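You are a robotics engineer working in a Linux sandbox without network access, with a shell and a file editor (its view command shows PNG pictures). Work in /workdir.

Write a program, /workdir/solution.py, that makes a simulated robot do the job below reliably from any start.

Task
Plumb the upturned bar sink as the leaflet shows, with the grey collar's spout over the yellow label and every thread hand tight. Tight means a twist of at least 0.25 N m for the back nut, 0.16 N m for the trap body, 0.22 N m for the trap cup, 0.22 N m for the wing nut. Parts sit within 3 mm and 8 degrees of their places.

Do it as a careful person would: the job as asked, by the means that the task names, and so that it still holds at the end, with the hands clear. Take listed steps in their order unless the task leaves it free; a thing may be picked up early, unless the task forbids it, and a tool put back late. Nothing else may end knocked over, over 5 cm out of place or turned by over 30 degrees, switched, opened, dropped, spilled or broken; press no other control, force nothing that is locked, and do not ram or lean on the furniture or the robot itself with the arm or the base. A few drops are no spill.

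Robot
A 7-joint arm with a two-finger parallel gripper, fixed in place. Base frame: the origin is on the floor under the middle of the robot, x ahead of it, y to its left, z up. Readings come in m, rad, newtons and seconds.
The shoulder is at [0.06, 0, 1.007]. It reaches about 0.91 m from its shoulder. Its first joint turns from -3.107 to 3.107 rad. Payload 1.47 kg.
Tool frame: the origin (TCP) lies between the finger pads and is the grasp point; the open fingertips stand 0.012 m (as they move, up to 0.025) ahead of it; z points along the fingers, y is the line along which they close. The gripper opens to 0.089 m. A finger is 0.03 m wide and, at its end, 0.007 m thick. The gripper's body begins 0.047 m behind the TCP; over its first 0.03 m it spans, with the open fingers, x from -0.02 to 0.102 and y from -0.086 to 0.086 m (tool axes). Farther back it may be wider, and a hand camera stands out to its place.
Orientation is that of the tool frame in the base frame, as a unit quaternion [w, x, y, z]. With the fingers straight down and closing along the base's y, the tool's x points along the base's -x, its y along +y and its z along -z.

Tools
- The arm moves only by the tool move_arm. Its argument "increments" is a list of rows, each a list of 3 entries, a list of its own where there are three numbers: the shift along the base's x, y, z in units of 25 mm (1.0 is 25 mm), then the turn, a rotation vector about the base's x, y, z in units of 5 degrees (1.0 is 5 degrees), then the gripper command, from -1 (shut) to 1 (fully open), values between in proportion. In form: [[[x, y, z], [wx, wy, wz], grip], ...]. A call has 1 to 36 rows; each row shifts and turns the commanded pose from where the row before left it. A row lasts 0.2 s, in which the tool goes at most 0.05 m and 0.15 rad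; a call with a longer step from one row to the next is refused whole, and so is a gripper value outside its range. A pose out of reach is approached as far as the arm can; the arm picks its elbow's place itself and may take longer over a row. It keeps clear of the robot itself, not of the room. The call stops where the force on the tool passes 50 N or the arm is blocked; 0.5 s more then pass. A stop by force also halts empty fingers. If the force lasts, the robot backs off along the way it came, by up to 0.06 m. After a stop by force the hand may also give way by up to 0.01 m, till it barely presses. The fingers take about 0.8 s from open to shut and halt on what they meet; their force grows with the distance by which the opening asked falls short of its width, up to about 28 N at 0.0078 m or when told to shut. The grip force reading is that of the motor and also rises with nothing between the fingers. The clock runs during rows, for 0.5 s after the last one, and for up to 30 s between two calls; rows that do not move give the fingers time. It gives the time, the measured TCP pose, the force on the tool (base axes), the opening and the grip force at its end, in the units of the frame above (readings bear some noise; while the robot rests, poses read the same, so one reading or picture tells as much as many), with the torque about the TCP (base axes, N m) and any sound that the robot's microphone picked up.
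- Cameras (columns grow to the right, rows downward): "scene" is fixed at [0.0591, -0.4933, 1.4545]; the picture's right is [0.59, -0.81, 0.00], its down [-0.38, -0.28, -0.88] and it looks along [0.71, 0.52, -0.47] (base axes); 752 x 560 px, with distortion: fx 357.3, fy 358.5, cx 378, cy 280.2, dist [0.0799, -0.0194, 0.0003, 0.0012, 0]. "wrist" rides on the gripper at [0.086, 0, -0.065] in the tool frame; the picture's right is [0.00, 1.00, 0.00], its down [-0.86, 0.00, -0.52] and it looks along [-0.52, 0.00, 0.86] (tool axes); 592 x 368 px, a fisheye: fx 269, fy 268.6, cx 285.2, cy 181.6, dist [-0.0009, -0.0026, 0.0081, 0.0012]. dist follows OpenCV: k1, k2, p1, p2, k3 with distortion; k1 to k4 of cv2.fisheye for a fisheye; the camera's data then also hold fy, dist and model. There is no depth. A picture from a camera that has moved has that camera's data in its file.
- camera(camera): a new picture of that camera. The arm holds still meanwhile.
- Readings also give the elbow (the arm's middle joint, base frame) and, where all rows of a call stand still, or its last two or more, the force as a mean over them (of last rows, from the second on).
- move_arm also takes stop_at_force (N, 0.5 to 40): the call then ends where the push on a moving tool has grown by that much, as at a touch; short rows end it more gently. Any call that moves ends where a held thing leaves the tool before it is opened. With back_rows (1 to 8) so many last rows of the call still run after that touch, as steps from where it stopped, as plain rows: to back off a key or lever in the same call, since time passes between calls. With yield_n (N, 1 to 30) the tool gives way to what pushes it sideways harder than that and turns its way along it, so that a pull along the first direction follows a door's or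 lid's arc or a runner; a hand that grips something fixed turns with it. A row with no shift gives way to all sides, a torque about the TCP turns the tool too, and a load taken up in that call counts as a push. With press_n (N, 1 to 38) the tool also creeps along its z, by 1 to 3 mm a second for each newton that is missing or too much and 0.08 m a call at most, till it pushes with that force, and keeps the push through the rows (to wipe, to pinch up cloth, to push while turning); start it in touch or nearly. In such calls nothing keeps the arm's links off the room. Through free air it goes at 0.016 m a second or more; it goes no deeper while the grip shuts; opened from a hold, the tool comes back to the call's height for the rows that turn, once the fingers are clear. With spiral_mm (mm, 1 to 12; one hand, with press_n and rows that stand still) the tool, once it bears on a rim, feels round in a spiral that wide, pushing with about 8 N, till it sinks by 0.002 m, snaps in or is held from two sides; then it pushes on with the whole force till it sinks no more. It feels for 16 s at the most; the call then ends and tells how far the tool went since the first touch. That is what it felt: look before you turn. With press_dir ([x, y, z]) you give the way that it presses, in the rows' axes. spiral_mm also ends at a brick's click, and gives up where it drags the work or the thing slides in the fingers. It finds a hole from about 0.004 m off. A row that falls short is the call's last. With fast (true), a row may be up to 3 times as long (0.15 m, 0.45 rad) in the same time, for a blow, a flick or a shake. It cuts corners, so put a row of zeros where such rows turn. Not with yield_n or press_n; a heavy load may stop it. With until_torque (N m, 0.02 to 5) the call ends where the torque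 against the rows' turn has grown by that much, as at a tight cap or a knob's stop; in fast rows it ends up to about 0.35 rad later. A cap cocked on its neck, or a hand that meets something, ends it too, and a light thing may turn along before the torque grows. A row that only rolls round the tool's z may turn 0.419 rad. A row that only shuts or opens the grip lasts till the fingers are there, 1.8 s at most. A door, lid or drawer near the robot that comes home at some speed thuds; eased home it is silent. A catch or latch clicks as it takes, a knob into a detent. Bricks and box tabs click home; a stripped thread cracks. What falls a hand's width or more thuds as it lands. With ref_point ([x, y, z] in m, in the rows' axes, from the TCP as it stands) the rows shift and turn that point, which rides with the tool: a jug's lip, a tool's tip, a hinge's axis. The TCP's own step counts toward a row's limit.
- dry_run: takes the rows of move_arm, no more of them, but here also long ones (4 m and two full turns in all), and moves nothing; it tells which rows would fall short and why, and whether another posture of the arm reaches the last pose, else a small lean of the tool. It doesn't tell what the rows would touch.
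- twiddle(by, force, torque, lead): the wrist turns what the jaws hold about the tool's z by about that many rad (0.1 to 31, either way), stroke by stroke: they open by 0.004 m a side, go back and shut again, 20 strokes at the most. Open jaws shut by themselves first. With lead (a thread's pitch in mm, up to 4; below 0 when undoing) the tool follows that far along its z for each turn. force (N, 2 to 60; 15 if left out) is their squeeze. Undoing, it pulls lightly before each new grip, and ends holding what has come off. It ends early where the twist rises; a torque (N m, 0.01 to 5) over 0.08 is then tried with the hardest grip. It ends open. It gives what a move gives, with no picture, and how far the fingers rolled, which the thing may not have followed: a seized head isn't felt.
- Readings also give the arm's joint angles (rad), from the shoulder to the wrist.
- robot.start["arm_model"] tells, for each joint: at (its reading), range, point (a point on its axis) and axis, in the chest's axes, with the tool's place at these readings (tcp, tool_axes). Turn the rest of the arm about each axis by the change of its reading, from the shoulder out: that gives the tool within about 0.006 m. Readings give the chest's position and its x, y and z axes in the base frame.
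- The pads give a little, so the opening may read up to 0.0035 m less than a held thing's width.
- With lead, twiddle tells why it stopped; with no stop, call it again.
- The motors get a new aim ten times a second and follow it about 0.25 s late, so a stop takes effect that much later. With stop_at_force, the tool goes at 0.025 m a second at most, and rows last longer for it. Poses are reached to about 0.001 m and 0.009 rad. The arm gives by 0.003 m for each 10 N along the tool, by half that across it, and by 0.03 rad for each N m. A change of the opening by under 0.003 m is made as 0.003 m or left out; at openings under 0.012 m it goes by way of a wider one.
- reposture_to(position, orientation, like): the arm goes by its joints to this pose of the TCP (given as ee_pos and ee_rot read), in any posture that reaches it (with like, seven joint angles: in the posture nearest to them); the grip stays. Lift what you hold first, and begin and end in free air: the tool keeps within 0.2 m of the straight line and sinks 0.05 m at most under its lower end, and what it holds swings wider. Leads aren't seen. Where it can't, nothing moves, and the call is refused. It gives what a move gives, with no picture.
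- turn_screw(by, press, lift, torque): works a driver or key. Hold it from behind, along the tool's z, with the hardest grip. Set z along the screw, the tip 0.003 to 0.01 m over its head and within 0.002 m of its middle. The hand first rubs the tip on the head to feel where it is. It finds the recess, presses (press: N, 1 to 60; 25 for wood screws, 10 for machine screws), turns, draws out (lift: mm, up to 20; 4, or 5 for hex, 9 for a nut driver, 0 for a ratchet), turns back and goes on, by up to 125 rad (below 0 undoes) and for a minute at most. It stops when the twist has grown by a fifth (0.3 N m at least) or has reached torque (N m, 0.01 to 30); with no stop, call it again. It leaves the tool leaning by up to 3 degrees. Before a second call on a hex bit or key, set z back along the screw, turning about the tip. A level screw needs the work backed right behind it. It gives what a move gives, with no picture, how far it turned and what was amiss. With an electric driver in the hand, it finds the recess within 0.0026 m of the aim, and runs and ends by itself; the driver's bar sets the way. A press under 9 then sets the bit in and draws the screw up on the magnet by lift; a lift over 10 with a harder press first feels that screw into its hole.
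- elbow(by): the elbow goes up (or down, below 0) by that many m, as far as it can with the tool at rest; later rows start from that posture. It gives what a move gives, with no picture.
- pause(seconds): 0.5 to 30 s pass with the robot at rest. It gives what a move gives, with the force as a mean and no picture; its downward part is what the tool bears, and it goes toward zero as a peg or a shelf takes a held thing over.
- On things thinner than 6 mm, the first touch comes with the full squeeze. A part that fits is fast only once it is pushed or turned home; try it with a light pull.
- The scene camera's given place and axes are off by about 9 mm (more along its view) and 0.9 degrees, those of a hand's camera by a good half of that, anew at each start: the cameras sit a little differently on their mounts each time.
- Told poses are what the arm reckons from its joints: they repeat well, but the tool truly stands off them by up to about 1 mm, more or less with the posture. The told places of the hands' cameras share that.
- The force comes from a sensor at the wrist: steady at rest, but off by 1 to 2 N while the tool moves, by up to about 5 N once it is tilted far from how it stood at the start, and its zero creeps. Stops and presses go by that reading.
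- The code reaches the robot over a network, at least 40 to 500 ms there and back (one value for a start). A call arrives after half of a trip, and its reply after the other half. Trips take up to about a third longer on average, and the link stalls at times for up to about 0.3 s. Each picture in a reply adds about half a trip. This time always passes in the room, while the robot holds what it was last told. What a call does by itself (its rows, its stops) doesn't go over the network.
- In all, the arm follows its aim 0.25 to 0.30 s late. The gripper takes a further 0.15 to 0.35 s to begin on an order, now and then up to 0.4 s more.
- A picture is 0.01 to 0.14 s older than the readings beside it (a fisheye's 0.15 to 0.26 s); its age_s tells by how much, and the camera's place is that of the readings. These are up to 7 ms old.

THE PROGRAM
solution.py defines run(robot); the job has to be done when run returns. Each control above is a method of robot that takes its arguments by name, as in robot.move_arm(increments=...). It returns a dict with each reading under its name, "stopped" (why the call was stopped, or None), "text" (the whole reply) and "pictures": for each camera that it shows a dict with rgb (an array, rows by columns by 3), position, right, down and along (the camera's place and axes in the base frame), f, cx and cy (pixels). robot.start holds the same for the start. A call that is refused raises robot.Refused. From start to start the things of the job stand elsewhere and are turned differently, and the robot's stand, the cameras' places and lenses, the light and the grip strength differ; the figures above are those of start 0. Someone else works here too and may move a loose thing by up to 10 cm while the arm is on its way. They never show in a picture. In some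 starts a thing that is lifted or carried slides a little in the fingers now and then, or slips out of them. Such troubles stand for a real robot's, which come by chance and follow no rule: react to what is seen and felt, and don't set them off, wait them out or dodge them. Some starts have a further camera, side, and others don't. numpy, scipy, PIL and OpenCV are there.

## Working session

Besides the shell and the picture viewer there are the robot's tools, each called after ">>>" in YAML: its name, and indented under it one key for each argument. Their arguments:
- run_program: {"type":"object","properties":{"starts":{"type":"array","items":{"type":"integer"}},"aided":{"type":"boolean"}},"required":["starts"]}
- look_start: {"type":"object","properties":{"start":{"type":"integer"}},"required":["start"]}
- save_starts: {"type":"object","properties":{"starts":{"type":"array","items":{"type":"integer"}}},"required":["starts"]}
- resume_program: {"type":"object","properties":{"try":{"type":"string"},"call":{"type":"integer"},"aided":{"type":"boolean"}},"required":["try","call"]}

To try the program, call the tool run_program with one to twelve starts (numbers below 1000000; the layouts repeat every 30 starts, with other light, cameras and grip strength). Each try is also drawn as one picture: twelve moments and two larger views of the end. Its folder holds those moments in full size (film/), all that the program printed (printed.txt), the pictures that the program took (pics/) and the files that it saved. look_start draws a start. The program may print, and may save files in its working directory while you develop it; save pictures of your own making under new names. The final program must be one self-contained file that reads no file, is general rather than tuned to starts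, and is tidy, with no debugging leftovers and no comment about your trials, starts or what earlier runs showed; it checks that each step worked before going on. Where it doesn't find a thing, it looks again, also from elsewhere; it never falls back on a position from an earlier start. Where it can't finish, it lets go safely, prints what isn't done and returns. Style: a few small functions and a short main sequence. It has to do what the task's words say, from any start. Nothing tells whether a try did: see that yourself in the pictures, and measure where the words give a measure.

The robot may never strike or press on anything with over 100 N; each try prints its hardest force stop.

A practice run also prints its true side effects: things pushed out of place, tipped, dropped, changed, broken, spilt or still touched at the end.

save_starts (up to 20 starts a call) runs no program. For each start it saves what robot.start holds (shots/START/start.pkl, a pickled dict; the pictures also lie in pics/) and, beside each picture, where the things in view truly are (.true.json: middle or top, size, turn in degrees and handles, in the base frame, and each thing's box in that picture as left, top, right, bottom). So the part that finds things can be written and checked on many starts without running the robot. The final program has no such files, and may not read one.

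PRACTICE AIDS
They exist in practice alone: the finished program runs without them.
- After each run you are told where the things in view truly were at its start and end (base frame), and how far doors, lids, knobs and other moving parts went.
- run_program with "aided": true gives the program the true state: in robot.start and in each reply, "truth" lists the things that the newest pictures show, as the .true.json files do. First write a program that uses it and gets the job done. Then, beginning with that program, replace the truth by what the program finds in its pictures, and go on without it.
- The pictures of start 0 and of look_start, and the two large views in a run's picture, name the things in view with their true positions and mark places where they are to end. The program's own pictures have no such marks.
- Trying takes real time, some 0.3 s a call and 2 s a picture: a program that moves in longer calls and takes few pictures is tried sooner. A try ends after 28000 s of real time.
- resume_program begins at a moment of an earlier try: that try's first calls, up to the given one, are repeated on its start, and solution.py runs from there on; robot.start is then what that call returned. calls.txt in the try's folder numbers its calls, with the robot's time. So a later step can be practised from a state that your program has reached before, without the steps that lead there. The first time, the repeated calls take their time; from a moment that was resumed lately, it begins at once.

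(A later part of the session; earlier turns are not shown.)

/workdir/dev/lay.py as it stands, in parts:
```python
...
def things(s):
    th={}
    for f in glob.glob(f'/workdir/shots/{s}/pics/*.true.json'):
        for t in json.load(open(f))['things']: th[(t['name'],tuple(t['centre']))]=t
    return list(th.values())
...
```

```bash
cd /workdir; cat src/4_bench.py; cat dev/build.py; cat dev/t5.py; cat dev/lay.py; cat dev/data.py
```

```text
# ---------------------------------------------------------------- what lies where

SURVEY_HEIGHT = 1.04
SURVEY = [(0.45, 0, -0.45), (0.45, 0, 0.25), (0.45, 0, 0.9),            # radius, tilt, bearing
          (0.62, 0.54, 0.95), (0.62, 0.54, 0.48), (0.62, 0.54, 0), (0.62, 0.54, -0.5)]
CALIBRATION = [(0, -0.05, 0, 1.0), (-2, 0, 0.06, 1.0), (-2, 0, 0, 0.95),  # turn, ahead, aside, height
               (0, 0, 0, 0.95), (2, 0, 0, 0.95), (2, 0, -0.06, 1.0)]
AREA = (0.6, 0.15), 0.6
SEARCH_ORDER = [WASHER, SEAL, *GASKETS, DISC, NUT, COLLAR, CUP, LYING_BODY, WING_NUT, TUBE]
PLAN, SPACE, MOUNT = [0, 1], [0, 1, 2], [6, 7, 8, 9, 10, 11]


class Bench:
    """The things on the table, as the wrist camera last showed them."""

    def __init__(self, arm):
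        self.arm, self.mount = arm, np.zeros(6)
        self.poses, self.loose = {}, list(SEARCH_ORDER)
        self.skyline = 0.896
        self.views = self.white_point = None

    def look(self):
        return View(self.arm.robot.camera(camera="wrist")["pictures"]["wrist"], self.mount)

    def look_round(self, offset=0.0):
        self.views = []
        for radius, tilt, bearing in SURVEY:
            pos = carry(frame(self.arm.pivots[0, :2], bearing + offset), (radius, 0, SURVEY_HEIGHT))
            self.arm.travel(hand(pos, bearing + offset, tilt), SURVEY_HEIGHT)
            self.views.append(self.look())
        self.white_point = table_tone(self.views)

    def calibrate(self):
        """Learn how the camera sits on its mount from pictures of the sink."""
        sink, views = self.poses[SINK], []
        for turn, ahead, aside, z in CALIBRATION:
            yaw = self.arm.bearing(sink[:3, 3]) + turn
            self.arm.travel(hand(carry(frame(sink[:2, 3], yaw), (ahead, -aside, z)), yaw), z)
            views.append(self.look())
        sink, _ = refine(views, np.vstack([TAIL_EDGE, LABEL_EDGE]), sink, PLAN + [5] + MOUNT, (0.01, 0.005))
        self.poses[SINK], share = refine(views, SINK.outline, sink, PLAN + [5] + MOUNT, (0.004, 0.002, 0.0012))
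        if share < 0.3:
            raise Trouble("the sink's edges do not fit the pictures")

    def search(self, shape, ground=TABLE, cell=0.003, allowed=None, also=None):
        """The best place for a shape in the last look round: its score and pose."""
        points = grid(*AREA, cell, ground + shape.origin)
        yaws = np.arange(0, shape.period, 0.05 if cell > 0.004 else 0.1) if shape.period else [0]
        scores = sum(matches(self.views, self.white_point, s, points, yaws) for s in (shape, also) if s)
        if allowed:
            scores = scores * allowed(points)
        yaw, *cell_index = np.unravel_index(scores.argmax(), scores.shape)
        return scores.max(), frame(points[tuple(cell_index)], yaws[yaw])

    def gap(self, shape, points):
        return outside(shape.boxes, carry(inv(self.poses[shape]), points))

    def find_sink(self):
        score, pose = self.search(SINK, cell=0.006, also=LABEL)
        if score < 0.3:
            raise Trouble("the sink is not in sight")
        self.poses[SINK] = refine(self.views, SINK.outline, pose, PLAN + [5], (0.008, 0.004, 0.002))[0]

    def find_furniture(self):
        """The leaflet, turned so that it leans away along its y, and the seal rest."""
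        leaflet = self.search(LEAFLET, cell=0.006, allowed=lambda p: (self.gap(SINK, p) > 0.01) & (p[..., 0] > 0.6))[1]
        self.poses[LEAFLET] = leaflet @ frame((), np.pi * (leaflet[0, 1] < 0))
        earlier, self.poses[REST] = self.poses.get(REST), self.search(REST)[1]
        if earlier is not None:
            self.turn_rest(heading(earlier))

    def turn_rest(self, rails):
        rest = self.poses[REST]
        self.poses[REST] = rest @ frame((), np.round((rails - heading(rest)) / (np.pi / 2)) * np.pi / 2)

    def find_parts(self):
        """Find each loose part, on the table or on the rest, away from those found before it."""
        for part in self.loose:
            self.poses.pop(part, None)

        def free(points):
            taken = np.min([self.gap(shape, points) for shape in self.poses if shape is not REST], axis=0) < 0.008
            behind = carry(inv(self.poses[LEAFLET]), points)
            return ~taken & ~((abs(behind[..., 0]) < 0.22) & (behind[..., 1] > 0))

        for part in self.loose:
            options = [self.search(part, allowed=lambda p: free(p) & (self.gap(REST, p) > 0))]
            if part.tips < 0 and not part.upright:
                options.append(self.search(part, RAILS, allowed=lambda p: free(p) & (self.gap(REST, p) < 0)))
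            score, pose = max(options, key=lambda option: option[0])
            if score > 0.15:
                self.poses[part] = pose

    def survey(self, offset=0.0):
        self.look_round(offset)
        self.find_sink()
        if not self.mount.any():
            self.calibrate()
        first = REST not in self.poses
        self.find_furniture()
        self.find_parts()
        if first and all(part in self.poses for part in GASKETS):
            between = self.poses[GASKETS[0]] - self.poses[GASKETS[1]]
            self.turn_rest(np.arctan2(between[1, 3], between[0, 3]))

    def obstacles(self, but):
        """Upright prisms, each as a pose, a plan and the height of its top."""
        sink = self.poses[SINK]
        prisms = [(sink, BOWL.boxes, TABLE + BOWL.height), (sink, disc(0.062), self.skyline)]
        prisms += [(self.poses[LEAFLET], [(0, 0.016 * k, 0.21, 0.012, 0)], TABLE + 0.023 * (k + 1)) for k in range(12)]
        return prisms + [(pose, shape.boxes, pose[2, 3] + shape.height) for shape, pose in self.poses.items() if shape not in but]

    def clearance(self, balls, but=()):
        """The least gap between some balls and the things on the table; the table counts for all but the fingers."""
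        over_table = (balls[:, 2] - balls[:, 3] - TABLE)[balls[:, 3] > 0.02]
        return min(over_table.min(initial=1), *(prism_gap(balls, *prism) for prism in self.obstacles(but)))

    def open_places(self):
        """Bare places on the table within easy reach, the roomiest first."""
        points = grid(*AREA, 0.01, TABLE)
        bare = cv2.erode(likeness(self.views, self.white_point, "table", points), np.ones((11, 11), np.uint8)) > 0.5
        radius = norm(points[..., :2] - self.arm.pivots[0, :2], axis=-1)
        points = points[::3, ::3][(bare & (radius > 0.36) & (radius < 0.62))[::3, ::3]]
        room = np.min([outside(boxes, carry(inv(pose), points)) for pose, boxes, _ in self.obstacles(())], axis=0)
        way = norm(points - self.arm.pose[:3, 3], axis=1)
        return [points[i] for i in np.argsort(0.05 * way - np.minimum(room, 0.13)) if room[i] > 0.06]


def prism_gap(balls, pose, boxes, top):
    side, above = outside(boxes, carry(inv(pose), balls[:, :3])), balls[:, 2] - top
    return np.min(np.where((side > 0) & (above > 0), np.hypot(side, above), np.maximum(side, above)) - balls[:, 3])

import glob,sys
s=''.join(open(f).read() for f in sorted(glob.glob('/workdir/src/[0-9]_*.py')))
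open('/workdir/dev/sol.py','w').write(s)
if len(sys.argv)>1:
    for f in sys.argv[2:]: s+='\n\n'+open(f).read()
    open('/workdir/solution.py','w').write(s)
from data import *
from sol import *
import sol,time
D=load(); C=pickle.load(open('cal.pkl','rb'))
class R:
    def __init__(s,d): s.start=d['start']; s.pics=list(d['pics'])
    def camera(s,camera): return {'pictures':{'wrist':s.pics.pop(0)}}
out={}
for s,d in D.items():
    arm=Arm(R(d)); arm.travel=lambda *a,**k:None; b=Bench(arm); t=time.time()
    P=poses(d); sc=[]; old=b.search
    def search(shape,*a,**k):
        r=old(shape,*a,**k); sc.append(f'{shape.name.split()[-1][:4]}{r[0]:.2f}'); return r
    b.search=search
    b.survey()
    q=P['trap body']; P['trap body']=np.r_[q[:2]-0.016*unit(np.array([np.cos(q[2]),np.sin(q[2])]))-0.037*np.array([-np.sin(q[2]),np.cos(q[2])]),q[2]+np.pi/2]
    q=P['waste leaflet']; P['leaflet']=np.r_[q[:2]-0.085*np.array([-np.sin(q[2]),np.cos(q[2])]),q[2]]; P['sink']=P['bar sink']
    o=[]
    for sh,p in b.poses.items():
        ks=[k for k in P if k.rstrip('2') in sh.name]; k=min(ks,key=lambda k:norm(P[k][:2]-p[:2,3]))
        per=np.pi if sh is REST else 2*np.pi if sh is LEAFLET else sh.period
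        o.append(f"{sh.name.split()[-1][:4]} {1000*norm(P[k][:2]-p[:2,3]):.0f}"+(f",{np.degrees((heading(p)-P[k][2]+per/2)%per-per/2):.0f}" if per else ''))
    print(s,len(b.poses),' '.join(o),'| mount',np.round((b.mount-C[s][:6])*1000,1),'t',round(time.time()-t,1),'places',len(b.open_places())); print('    ',*sc)
import json,glob,pickle,numpy as np,cv2
from PIL import Image
def things(s):
    th={}
    for f in glob.glob(f'/workdir/shots/{s}/pics/*.true.json'):
        for t in json.load(open(f))['things']: th[(t['name'],tuple(t['centre']))]=t
    return list(th.values())
if __name__=='__main__':
  W=np.full((5*330,6*330,3),255,np.uint8); names=set()
  for s in range(30):
    d=pickle.load(open(f'/workdir/shots/{s}/start.pkl','rb'))
    m=np.full((330,330,3),235,np.uint8); f=lambda p:(int(165-p[1]*220),int(300-p[0]*220))
    sh=np.array(d['chest position'])+d['arm_model']['point'][0]
    cv2.circle(m,f(sh),int(.72*220),(200,200,200)); cv2.circle(m,f(sh),4,(0,0,0))
    for t in things(s):
        names.add(t['name']); a=np.radians(t['yaw']); u=np.array([np.cos(a),np.sin(a)]); v=np.array([-u[1],u[0]]); c=np.array(t['centre'][:2]); sx,sy=t['size'][0]/2,t['size'][1]/2
        col={'bar sink':(90,90,90),'trap body':(255,0,255),'trap cup':(0,160,0),'overflow collar':(0,200,200),'back nut':(255,128,0),'red seal':(255,0,0),'blue washer':(0,0,255),'dip tube':(120,0,200),'wing nut':(160,140,0)}.get(t['name'],(0,0,0))
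        cv2.polylines(m,[np.array([f(c+i*sx*u+j*sy*v) for i,j in((1,1),(1,-1),(-1,-1),(-1,1))])],True,col)
        if t['name'] in('bar sink','trap body'): cv2.line(m,f(c),f(c+u*sx),col)
    cv2.putText(m,f"{s} sh={np.round(sh,2).tolist()}",(3,14),0,.45,(0,0,0))
    W[s//6*330:s//6*330+330,s%6*330:s%6*330+330]=m; W[:,s%6*330]=0; W[s//6*330]=0
  Image.fromarray(W).save('/tmp/a.png'); print(names)
import pickle,glob,numpy as np
def load():
    D={}
    for f in sorted(glob.glob('/workdir/runs/028_start*/data.pkl')):
        d=pickle.load(open(f,'rb')); T={}
        for r in d['survey']+d['calib']:
            for t in r['truth']: T[(t['name'],tuple(t['centre']))]=t
        d['T']=list(T.values()); d['pics']=[r['pictures']['wrist'] for r in d['survey']+d['calib']]
        D[int(f.split('start')[1].split('/')[0])]=d
    return D
def unit(a): return np.array([np.cos(a),np.sin(a)])
def poses(d):
    P={}
    for t in d['T']:
        c=np.array(t['centre'][:2]); y=np.radians(t['yaw']); n=t['name']
        if n=='bar sink': c=c-0.035*unit(y)
        if n=='overflow collar': c=c+0.014*unit(y); y+=np.pi
        if n in P: n+='2'
        P[n]=np.r_[c,y]
    return P
```

```bash
cd /workdir; ls runs | head -80; cat dev/start1.py; cat dev/base.py | head -150; cat solution.py | tail -60
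```

```text
002_start1
004_start1
005_start1
006_start1
007_start1
008_start1
009_start1
010_start1
011_start1
012_start1
013_start1
014_start1
015_start1
016_start1
017_start1
018_start1
019_start1
020_start1
021_start1
022_start1
023_start1
024_start1
025_start1
026_start1
027_start1
028_start30
028_start32
028_start33
028_start37
028_start38
028_start41
028_start45
028_start47
028_start51
028_start55
028_start58
028_start59
START1={'arm_model': {'at': [-0.60406, -0.50684, 0.27, 2.11569, 0.1302, 1.51774, 2.76757],
               'axis': [[0.0, 0.0, 1.0], [0.568, 0.8231, 0.0], [-0.3996, 0.2757, 0.8743], [0.3555, 0.9257, -0.1295], [0.9297, -0.3645, -0.053], [0.365, 0.931, 0.0002], [0.0002, 0.0001, -1.0]],
               'point': [[0.06, 0.0, 0.0], [0.06, 0.0, 0.0], [-0.0571, 0.0808, 0.2562], [-0.0127, 0.0672, 0.2807], [0.3132, -0.0498, 0.3393], [0.3132, -0.0498, 0.3393], [0.3839, -0.0775, 0.2423]],
               'range': [[-3.05433, 3.05433], [-2.02458, 2.05949], [-3.05433, 3.05433], [-0.05236, 3.15905], [-3.05433, 3.05433], [-1.65806, 3.10669], [-3.05433, 3.05433]],
               'slides': [False, False, False, False, False, False, False],
               'tcp': [0.384, -0.0775, 0.0925],
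               'tool_axes': [[-1.0, -0.0003, -0.0002], [-0.0003, 1.0, 0.0001], [0.0002, 0.0001, -1.0]]},
 'chest axes': [[1.0, 0.0004, 0.0], [-0.0004, 1.0, 0.0], [0.0, 0.0, 1.0]],
 'chest position': [-0.0001, -0.0002, 1.007]}
import numpy as np
from scipy.spatial.transform import Rotation as Rot
def quat(R):
    x,y,z,w=Rot.from_matrix(R).as_quat(); return [w,x,y,z]
def mat(q): return Rot.from_quat([q[1],q[2],q[3],q[0]]).as_matrix()
def down(yaw):
    c,s=np.cos(yaw),np.sin(yaw); return np.array([[c,s,0],[s,-c,0],[0,0,-1.]])
def tip(w): return np.sqrt(0.055**2-(w/2-0.009)**2)-0.0297
class A:
    def __init__(s,robot,w=0.0888):
        s.r=robot; s.s=robot.start; s.w=w; s.sync()
    def sync(s): s.p=np.array(s.s['ee_pos']); s.R=mat(s.s['ee_rot'])
    def show(s,tag):
        r=s.s; R=mat(r['ee_rot'])
        print(f"{tag} t={r['time']} p={r['ee_pos']} yaw={np.arctan2(R[1,0],R[0,0]):.3f} F={r['wrist_force']} T={r['torque']} o={r['opening']} g={r['grip_force']} j7={r['joint angles'][6]}",(r['stopped'] or '')[:100],*[l for l in r['text'].split('\n') if l.split(':')[0] not in ('time','ee_pos','ee_rot','wrist_force','torque','opening','grip_force','joint angles','elbow','chest position','chest axes','joints allow a turn about the tool\'s z of') and l!=r['stopped']])
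    def rows(s,d,w,n,hold=0,tag='',**kw):
        g=float(np.clip(s.w/0.0444-1,-1,1))
        rows=[[(np.array(d)/n/0.025).tolist(),(np.degrees(w)/n/5).tolist(),g]]*n+[[[0,0,0],[0,0,0],g]]*hold
        s.s=s.r.move_arm(increments=rows,**kw)
        s.p=s.p+d; s.R=Rot.from_rotvec(w).as_matrix()@s.R
        if s.s['stopped'] or 'press_n' in kw or 'yield_n' in kw: s.sync()
        if tag: s.show(tag)
        return s.s
    def go(s,p,R=None,w=None,step=0.04,tag='',hold=0,**kw):
        if w is not None: s.w=w
        if R is None: R=s.R
        d=np.array(p)-s.p; w=Rot.from_matrix(R@s.R.T).as_rotvec()
        n=int(max(1,np.ceil(np.linalg.norm(d)/step),np.ceil(np.linalg.norm(w)/0.13)))
        return s.rows(d,w,min(n,36-hold),hold,tag,**kw)
    def z(s,z,**kw): return s.go([*s.p[:2],z],**kw)
    def fine(s,n=3):
        p,R=s.p.copy(),s.R.copy()
        for i in range(n):
            e=p-s.s['ee_pos']; w=Rot.from_matrix(R@mat(s.s['ee_rot']).T).as_rotvec()
            print('  err',np.round(e*1000,1),np.round(w*1000))
            if np.linalg.norm(e[:2])<0.00025: break
            s.rows(e,w,1,1)
        s.p,s.R=p,R
    def grip(s,w,tag='grip'): s.w=w; return s.rows(np.zeros(3),np.zeros(3),1,2,tag)
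    def rep(s,p,R,like=None):
        kw={} if like is None else dict(like=list(like))
        s.s=s.r.reposture_to(position=list(map(float,p)),orientation=quat(R),**kw); s.p=np.array(p,float); s.R=R
    def pic(s): return s.r.camera(camera='wrist')
    def truth(s,*names):
        for t in s.r.camera(camera='wrist').get('truth',[]):
            if t['name'] in names: print('   TRUTH',t['name'],t['centre'],t['yaw'],t['tilt'],t['size'])
    def via(s,p,yaw,z=0.95,w=None):
        if s.p[2]<z: s.z(z)
        y0=np.arctan2(s.R[1,0],s.R[0,0])
        if abs(yaw-y0)>2.5: s.go([*(s.p[:2]+p[:2])/2,z],down((y0+yaw)/2),w)
        s.go([p[0],p[1],z],down(yaw),w); s.go(p,step=0.025)
Z=np.array([0,0,1.]); O=np.zeros(3)
def tilted(yaw,t): return down(yaw)@Rot.from_rotvec([0,t,0]).as_matrix()
def corner(c,R,w,z=0.7415):
    """TCP such that the fingers' lowest corner stands at c"""
    return np.array([c[0],c[1],z])-R[:,2]*tip(w)+R[:,0]*0.015
def fly(a,p,R,tag='fly'):
    k=Kin(START1); p=np.array(p,float); y=np.arctan2(p[1],p[0]-0.06)
    j7=(y-np.arctan2(R[1,0],R[0,0])+np.pi)%(2*np.pi)-np.pi
    q=k.ik(p,R,[y,0.3,0,1.5,0,1.0,j7]); 
    if q is None: print('no ik',p); a.rep(p,R); return
    t=a.s['time']; a.rep(p,R,q.tolist()); print(tag,'dt',round(a.s['time']-t,1),'want',np.round(q,2),'got',a.s['joint angles'],'err',np.round((p-a.s['ee_pos'])*1000,1))
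def azim(c): return np.arctan2(c[1],c[0]-0.06)
def strokes(a,wopen,wshut,target,step=0.4,n=5,press=None):
    tot=0; slow=False
    for k in range(n):
        a.grip(wopen,''); t0=a.s['torque'][2]; j=a.s['joint angles'][6]+2.7
        g=a.w/0.0444-1; m=int(np.ceil(j/0.4))
        a.s=a.r.move_arm(increments=[[[0,0,0],[0,0,np.degrees(j)/m/5],g]]*m); a.R=Rot.from_rotvec(Z*j).as_matrix()@a.R
        a.grip(wshut,''); out=[]
        while a.s['joint angles'][6]<2.5:
            T=a.s["torque"][2]; st=step if T<0.07 and not slow else 0.05; slow=slow or T>=0.07
            a.s=a.r.move_arm(increments=[[[0,0,-st*0.0025/6.28/0.025],[0,0,-np.degrees(st)/5],a.w/0.0444-1]]); tot+=st
            a.R=Rot.from_rotvec(-Z*st).as_matrix()@a.R; a.p[2]-=st*0.0025/6.28
            out.append(f"{tot:.1f}:{a.s['torque'][2]}")
            if a.s['torque'][2]>=target: break
        print(t0,' '.join(out)); a.show('stroke')
        if a.s['torque'][2]>=target: return
            print('  err',np.round(e*1000,1),np.round(w*1000))
            if np.linalg.norm(e[:2])<0.00025: break
            s.rows(e,w,1,1)
        s.p,s.R=p,R
    def grip(s,w,tag='grip'): s.w=w; return s.rows(np.zeros(3),np.zeros(3),1,2,tag)
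    def rep(s,p,R,like=None):
        kw={} if like is None else dict(like=list(like))
        s.s=s.r.reposture_to(position=list(map(float,p)),orientation=quat(R),**kw); s.p=np.array(p,float); s.R=R
    def pic(s): return s.r.camera(camera='wrist')
    def truth(s,*names):
        for t in s.r.camera(camera='wrist').get('truth',[]):
            if t['name'] in names: print('   TRUTH',t['name'],t['centre'],t['yaw'],t['tilt'],t['size'])
    def via(s,p,yaw,z=0.95,w=None):
        if s.p[2]<z: s.z(z)
        y0=np.arctan2(s.R[1,0],s.R[0,0])
        if abs(yaw-y0)>2.5: s.go([*(s.p[:2]+p[:2])/2,z],down((y0+yaw)/2),w)
        s.go([p[0],p[1],z],down(yaw),w); s.go(p,step=0.025)
Z=np.array([0,0,1.]); O=np.zeros(3)
def tilted(yaw,t): return down(yaw)@Rot.from_rotvec([0,t,0]).as_matrix()
def corner(c,R,w,z=0.7415):
    """TCP such that the fingers' lowest corner stands at c"""
    return np.array([c[0],c[1],z])-R[:,2]*tip(w)+R[:,0]*0.015
def fly(a,p,R,tag='fly'):
    k=Kin(a.r.start); p=np.array(p,float); y=np.arctan2(p[1],p[0]-0.06)
    j7=(y-np.arctan2(R[1,0],R[0,0])+np.pi)%(2*np.pi)-np.pi
    q=k.ik(p,R,[y,0.3,0,1.5,0,1.0,j7]); 
    if q is None: print('no ik',p); a.rep(p,R); return
    t=a.s['time']; a.rep(p,R,q.tolist()); print(tag,'dt',round(a.s['time']-t,1),'want',np.round(q,2),'got',a.s['joint angles'],'err',np.round((p-a.s['ee_pos'])*1000,1))
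def azim(c): return np.arctan2(c[1],c[0]-0.06)
def strokes(a,wopen,wshut,target,step=0.4,n=5,press=None):
    tot=0; slow=False
    for k in range(n):
        a.grip(wopen,''); t0=a.s['torque'][2]; j=a.s['joint angles'][6]+2.7
        g=a.w/0.0444-1; m=int(np.ceil(j/0.4))
        a.s=a.r.move_arm(increments=[[[0,0,0],[0,0,np.degrees(j)/m/5],g]]*m); a.R=Rot.from_rotvec(Z*j).as_matrix()@a.R
        a.grip(wshut,''); out=[]
        while a.s['joint angles'][6]<2.5:
            T=a.s["torque"][2]; st=step if T<0.07 and not slow else 0.05; slow=slow or T>=0.07
            a.s=a.r.move_arm(increments=[[[0,0,-st*0.0025/6.28/0.025],[0,0,-np.degrees(st)/5],a.w/0.0444-1]]); tot+=st
            a.R=Rot.from_rotvec(-Z*st).as_matrix()@a.R; a.p[2]-=st*0.0025/6.28
            out.append(f"{tot:.1f}:{a.s['torque'][2]}")
            if a.s['torque'][2]>=target: break
        print(t0,' '.join(out)); a.show('stroke')
        if a.s['torque'][2]>=target: return
import pickle
def run(robot):
    a=A(robot); out=dict(start={k:v for k,v in robot.start.items() if k!='pictures'},survey=[],calib=[]); truth={}
    def shot(key):
        r=robot.camera(camera='wrist'); out[key].append(r)
        for t in r.get('truth',[]): truth[t['name']]=t
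    def go(p,R):
        k=Kin(robot.start); y=azim(p); j7=(y-np.arctan2(R[1,0],R[0,0])+np.pi)%(2*np.pi)-np.pi
        q=k.ik(np.array(p),R,[y,0.3,0,1.5,0,1.0,j7]); a.rep(p,R,q.tolist()); a.rows(O,O,1)
    for r,t,az in ((.45,0,-25),(.45,0,15),(.45,0,55),(.62,31,56),(.62,31,28),(.62,31,0),(.62,31,-30)):
        y=np.radians(az); go([0.06+r*np.cos(y),r*np.sin(y),1.03],tilted(y,np.radians(t))); shot('survey')
    s=truth['bar sink']; y=np.radians(s['yaw']); tail=np.array(s['centre'][:2])-0.035*np.array([np.cos(y),np.sin(y)]); y=azim(tail)
    go([*tail,1.02],down(y))
    for dy,dx,dl,z in ((0,-0.05,0,1.0),(-2,0,0.06,1.0),(-2,0,0,0.945),(0,0,0,0.945),(2,0,0,0.945),(2,0,-0.06,1.0)):
        R=down(y+dy); go([*(tail+R[:2,0]*dx+R[:2,1]*dl),z],R); shot('calib')
    pickle.dump(out,open('data.pkl','wb'))
```

View /workdir/start0/pics/000_scene.png

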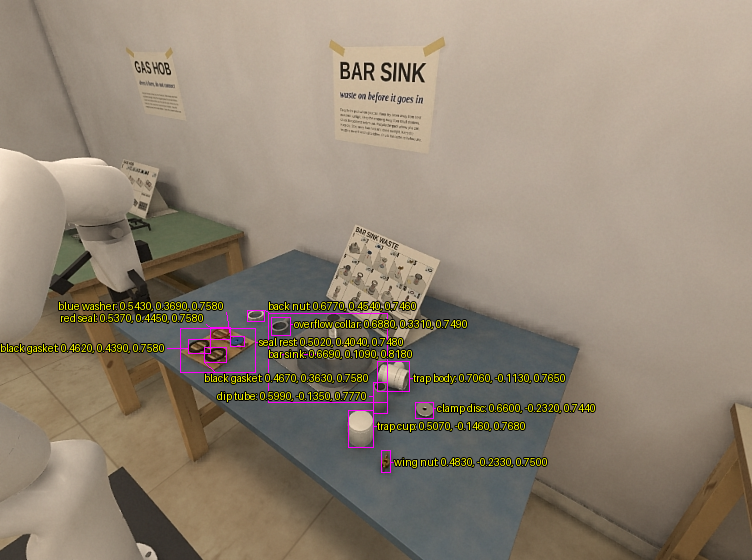

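```bash
cd /workdir; python3 dev/lay.py; python3 -c "
import sys; sys.path.insert(0,'dev')
from lay import things
for t in things(1): print({k:v for k,v in t.items() if k!='box'})
"
```

```text
{'dip tube', 'trap body', 'bar sink', 'overflow collar', 'black gasket', 'back nut', 'red seal', 'wing nut', 'seal rest', 'clamp disc', 'blue washer', 'trap cup'}
{'name': 'bar sink', 'centre': [0.474, 0.238, 0.818], 'size': [0.3, 0.23, 0.156], 'yaw': -89.0, 'tilt': 0, 'foot_top_z': [0.74, 0.896]}
{'name': 'black gasket', 'centre': [0.402, 0.537, 0.758], 'size': [0.058, 0.058, 0.005], 'yaw': -91.0, 'tilt': 0, 'foot_top_z': [0.756, 0.761]}
{'name': 'overflow collar', 'centre': [0.52, 0.653, 0.749], 'size': [0.084, 0.056, 0.018], 'yaw': -38.0, 'tilt': 0, 'foot_top_z': [0.74, 0.758]}
{'name': 'black gasket', 'centre': [0.4, 0.461, 0.758], 'size': [0.058, 0.058, 0.005], 'yaw': -91.0, 'tilt': 0, 'foot_top_z': [0.756, 0.761]}
{'name': 'dip tube', 'centre': [0.329, 0.042, 0.777], 'size': [0.032, 0.032, 0.075], 'yaw': -28.0, 'tilt': 0, 'foot_top_z': [0.74, 0.815]}
{'name': 'red seal', 'centre': [0.478, 0.535, 0.758], 'size': [0.058, 0.058, 0.004], 'yaw': -91.0, 'tilt': 0, 'foot_top_z': [0.756, 0.76]}
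{'name': 'blue washer', 'centre': [0.476, 0.459, 0.758], 'size': [0.042, 0.042, 0.004], 'yaw': -91.0, 'tilt': 0, 'foot_top_z': [0.756, 0.76]}
{'name': 'clamp disc', 'centre': [0.608, -0.094, 0.744], 'size': [0.044, 0.044, 0.009], 'yaw': -147.0, 'tilt': 0, 'foot_top_z': [0.74, 0.749]}
{'name': 'back nut', 'centre': [0.41, 0.627, 0.746], 'size': [0.056, 0.056, 0.012], 'yaw': -99.0, 'tilt': 0, 'foot_top_z': [0.74, 0.752]}
{'name': 'trap body', 'centre': [0.653, 0.155, 0.765], 'size': [0.057, 0.089, 0.074], 'yaw': -93.0, 'tilt': 90, 'foot_top_z': [0.728, 0.802]}
{'name': 'trap cup', 'centre': [0.782, 0.008, 0.768], 'size': [0.058, 0.058, 0.057], 'yaw': 150.0, 'tilt': 0, 'foot_top_z': [0.74, 0.797]}
{'name': 'wing nut', 'centre': [0.479, -0.048, 0.75], 'size': [0.04, 0.018, 0.02], 'yaw': 82.0, 'tilt': 0, 'foot_top_z': [0.74, 0.76]}
```

View /tmp/a.png

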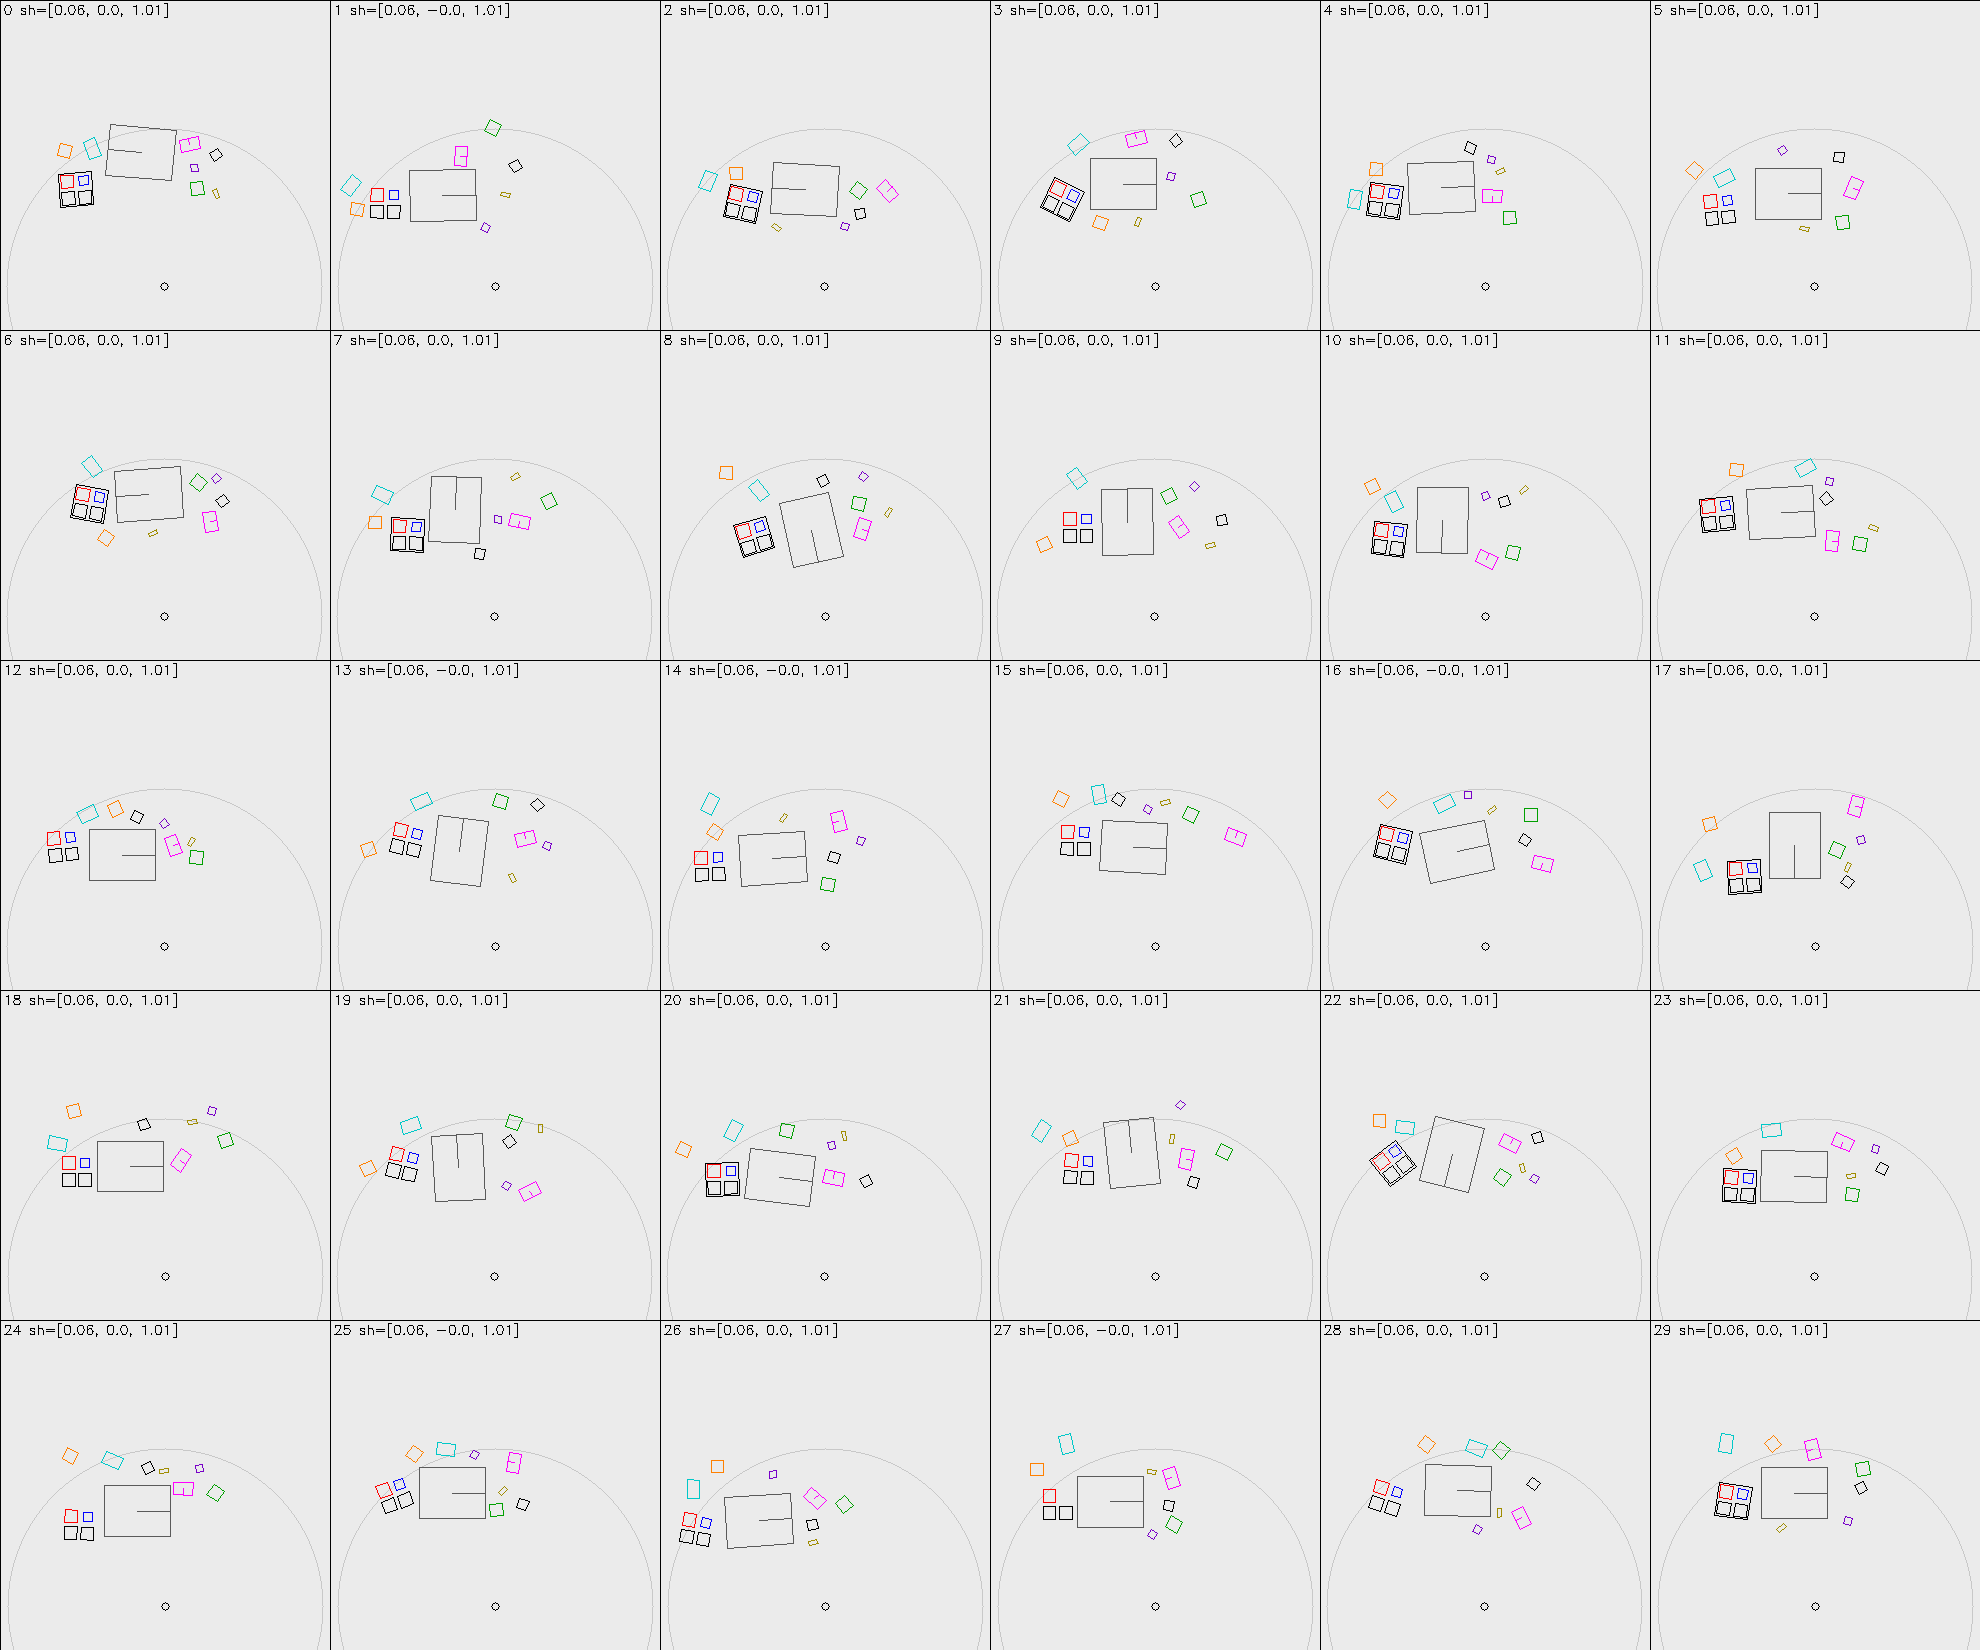

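```bash
cd /workdir; for d in runs/0[0-2]*_start1; do echo "== $d $(wc -l < $d/calls.txt) $(ls $d | tr '\n' ' ') $(ls $d/pics | wc -l)"; done; tail -5 runs/027_start1/calls.txt | cut -c1-250; cat dev/leaf.py | head -20
```

```text
== runs/002_start1  pics  4
== runs/004_start1 18 calls.txt film film.png pics printed.txt solution.py  22
== runs/005_start1 29 calls.txt film film.png pics printed.txt solution.py  32
== runs/006_start1 107 calls.txt film film.png pics printed.txt solution.py  56
== runs/007_start1 67 calls.txt film film.png pics printed.txt solution.py  36
== runs/008_start1 106 calls.txt film film.png pics printed.txt solution.py  38
== runs/009_start1 184 calls.txt film film.png pics printed.txt solution.py  32
== runs/010_start1 227 calls.txt film film.png pics printed.txt solution.py  8
== runs/011_start1 234 calls.txt film film.png pics printed.txt solution.py  18
== runs/012_start1 29 calls.txt film film.png pics printed.txt solution.py  26
== runs/013_start1 45 calls.txt film film.png pics printed.txt solution.py  36
== runs/014_start1 39 calls.txt film film.png pics printed.txt solution.py  12
== runs/015_start1 34 calls.txt film film.png pics printed.txt solution.py  12
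== runs/016_start1 45 calls.txt film film.png pics printed.txt solution.py  10
== runs/017_start1 51 calls.txt film film.png pics printed.txt solution.py  10
== runs/018_start1 61 calls.txt film film.png pics printed.txt solution.py  14
== runs/019_start1 98 calls.txt film film.png pics printed.txt solution.py  30
== runs/020_start1 131 calls.txt film film.png pics printed.txt solution.py  18
== runs/021_start1 133 calls.txt film film.png pics printed.txt solution.py  4
== runs/022_start1 156 calls.txt film film.png pics printed.txt solution.py  20
== runs/023_start1 175 calls.txt film film.png pics printed.txt solution.py  12
== runs/024_start1 232 calls.txt film film.png pics printed.txt solution.py  6
== runs/025_start1 277 calls.txt film film.png pics printed.txt solution.py  34
== runs/026_start1 305 calls.txt film film.png pics printed.txt solution.py  18
== runs/027_start1 395 calls.txt film film.png pics printed.txt solution.py  12
391 610.1 s move_arm
392 611.1 s move_arm
393 612.9 s move_arm
394 614.2 s move_arm
395 614.4 s camera
from cam import *
import glob
fs=sorted(glob.glob('../runs/005_start1/pics/*wrist.png'))[1:]
ims=[Image.open(f) for f in fs]
W=Image.new('RGB',(592*3,368*5))
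for i,m in enumerate(ims): W.paste(m,(592*(i%3),368*(i//3)))
W.save('/tmp/a.png')bash: runs/002_start1/calls.txt: No such file or directory
```

```bash
cd /workdir; for r in 006 008 009 010 011; do echo "=========== $r"; awk '/^def run/{f=1} f' runs/${r}_start1/solution.py | cut -c1-260; done
```

```text
=========== 006
def run(robot):
    a=A(robot)
    T={t['name']:np.array(t['centre']) for t in robot.start['truth']}
    a.rep([0.45,0.2,1.1],down(0),[0.4,-0.3,0,1.8,0,1.5,0.4])
    def views(c,yaws,h,off=0.02):
        for y in yaws:
            R=down(y); 
            a.go([*a.s['ee_pos'][:2],max(a.s['ee_pos'][2],0.95)],mat(a.s['ee_rot']))
            p=np.array([c[0],c[1],h])-R[:,0]*off
            a.go([p[0],p[1],max(h,0.95)],R); a.go(p,R); robot.camera(camera='wrist')
    views(T['trap body'],[0.2,-1.3,1.7],0.83)
    views(T['trap body'],[0.2],0.86,0.07)
    views(T['trap cup'],[0],0.83)
    views(T['clamp disc'],[0],0.78)
    views(T['wing nut'],[0,1.4],0.785)
    views(T['dip tube'],[0],0.84)
    views([0.476,0.12],[0.0],0.80)
    views([0.474,0.275],[0.5,1.6],0.93)
    views([0.474,0.275],[1.6],0.95,0.08)
    views(T['blue washer'],[0.7],0.79)
    views(T['red seal'],[0.7],0.79)
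    views([0.402,0.537],[0.7],0.79)
    views(T['back nut'],[1.0],0.78)
    views(T['overflow collar'],[1.0,-0.3],0.79)
    a.go([0.5,0.6,1.0],down(0.5))
    a.go([0.5,-0.2,1.0],down(-0.3))
    for g in (1,0.6,0.3,0,-0.3,-0.6,-1):
        a.go([0.5,-0.2,0.775],down(-0.3),g)
        a.go([0.5,-0.2,0.775],down(-0.3),g)
        robot.camera(camera='wrist')
        a.s=robot.move_arm(increments=[[[0,0,-0.04],[0,0,0],g]]*30,stop_at_force=3)
        print('touch',g,a.s['opening'],a.s['ee_pos'],a.s['wrist_force'],a.s['stopped'])
    print(a.s['text'])
=========== 008
def run(robot):
    a=A(robot,0.0)
    Z=np.array([0,0,1.]); O=np.zeros(3)
    for i in range(3):
        a.rows(O,Z*0.5,2,1,'ccw',press_n=4); a.truth('wing nut')
    for i in range(6):
        a.rows(O,-Z*np.pi/6,2,1,'cw',press_n=4); a.truth('wing nut')
    for k in range(3):
        a.grip(0.056); a.truth('wing nut')
        a.rows(O,Z*np.pi,8,1,'back'); a.grip(0.0); a.truth('wing nut')
        a.rows(O,-Z*np.pi,10,1,'cw',press_n=2,until_torque=0.15); a.truth('wing nut','bar sink')
=========== 009
def run(robot):
    a=A(robot,0.0)
    Z=np.array([0,0,1.]); O=np.zeros(3); stud=np.array([0.4763,0.1277])
    a.rows(O,O,8,0,'press',press_n=4); a.truth('wing nut')
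    a.rows(O,-Z*1.1,4,1,'cw',press_n=3); a.truth('wing nut')
    z=a.p[2]+0.009; y0=-1.545-1.1+np.pi
    a.grip(0.026); a.z(z+0.014)
    for k in range(16):
        a.go([*stud,z+0.014],down(y0-1.5),w=0.016); a.go([*stud,z+0.014],down(y0)); a.go([*stud,z],step=0.007,tag='in')
        a.grip(0.0)
        r=a.rows(-Z*0.000625,-Z*np.pi,16,0,'cw',until_torque=0.08); a.truth('wing nut','bar sink')
        if r['stopped']: break
        z-=0.000625
        a.grip(0.016,''); a.z(z+0.014)
    for i in range(14):
        a.rows(O,-Z*0.04,1,2,'more')
        if abs(a.s['torque'][2])>0.36: break
    a.truth('wing nut','bar sink','blue washer','clamp disc')
    a.grip(0.016); a.z(0.83); a.truth('wing nut','bar sink')
    a.go([*stud,0.83],down(-1.5)); a.go([*stud,0.83],down(0)); a.go([*(stud+[0,-0.03]),0.83],down(1.596),w=0.0); 
    a.z(0.775,step=0.002,stop_at_force=3,tag='cam')
    a.z(0.83); a.go([*(stud+[0.03,0.0]),0.83])
    a.z(0.775,step=0.002,stop_at_force=3,tag='cam')
=========== 010
def run(robot):
    a=A(robot,0.0)
    Z=np.array([0,0,1.]); O=np.zeros(3); stud=np.array([0.476,0.1277])
    a.z(0.83); z=0.796; y0=np.radians(39)
    for k in range(4):
        a.go([*stud,z+0.014],down(y0-0.7),w=0.016); a.go([*stud,z+0.014],down(y0)); a.go([*stud,z],step=0.007,tag='in')
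        a.grip(0.0)
        for i in range(20):
            a.rows(O,-Z*np.pi/20,1,2,'more')
            if abs(a.s['torque'][2])>0.1: break
        a.truth('wing nut')
        if abs(a.s['torque'][2])>0.1: break
        a.grip(0.016,''); a.z(z+0.014)
    for i in range(24):
        a.rows(O,-Z*0.03,1,2,'fin')
        if abs(a.s['torque'][2])>0.36: break
    a.truth('wing nut','bar sink','blue washer','clamp disc')
    a.grip(0.016); a.z(0.83); a.truth('wing nut','bar sink')
    a.go([*stud,0.83],down(0)); a.go([*(stud+[0,-0.02]),0.83],down(1.596),w=0.0); a.z(0.81)
    a.go([*(stud+[0,0.02]),0.81],step=0.002,stop_at_force=2.5,tag='cam'); a.truth('bar sink')
    a.go([*(stud+[0,-0.02]),0.81])
=========== 011
def run(robot):
    a=A(robot,0.0)
    Z=np.array([0,0,1.]); O=np.zeros(3); stud=np.array([0.476,0.1277]); tail=np.array([0.4727,0.2729])
    a.z(0.83); z=0.795; y0=np.radians(39)
    for k in range(3):
        a.go([*stud,z+0.012],down(y0),w=0.013); a.go([*stud,z],step=0.006,tag='in')
        for i in range(23):
            a.rows(O,-Z*0.15,1,0,'more')
            if abs(a.s['torque'][2])>0.1: break
        a.truth('wing nut')
        if abs(a.s['torque'][2])>0.1: break
        a.z(z+0.012); a.go([*stud,z+0.012],down(y0-1.5))
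    for i in range(24):
        a.rows(O,-Z*0.03,1,0,'fin')
        if abs(a.s['torque'][2])>0.36: break
    a.truth('wing nut','bar sink','blue washer','clamp disc')
    a.rows(O,Z*0.2,2); a.z(0.83); a.truth('wing nut','bar sink')
    a.via([0.402,0.5375,0.80],1.555,w=0.068)
    a.z(0.754+tip(0.058),step=0.01); a.pic()
    a.grip(0.056); a.pic()
    a.z(0.80,step=0.01,tag='up'); a.truth('black gasket')
    a.via([*tail,0.925],0.8); a.fine(); a.truth('black gasket')
    a.z(0.841+tip(0.058),step=0.002,stop_at_force=3,tag='down'); a.truth('black gasket')
    a.grip(0.068); a.z(0.93,step=0.02); a.truth('black gasket','bar sink')
```

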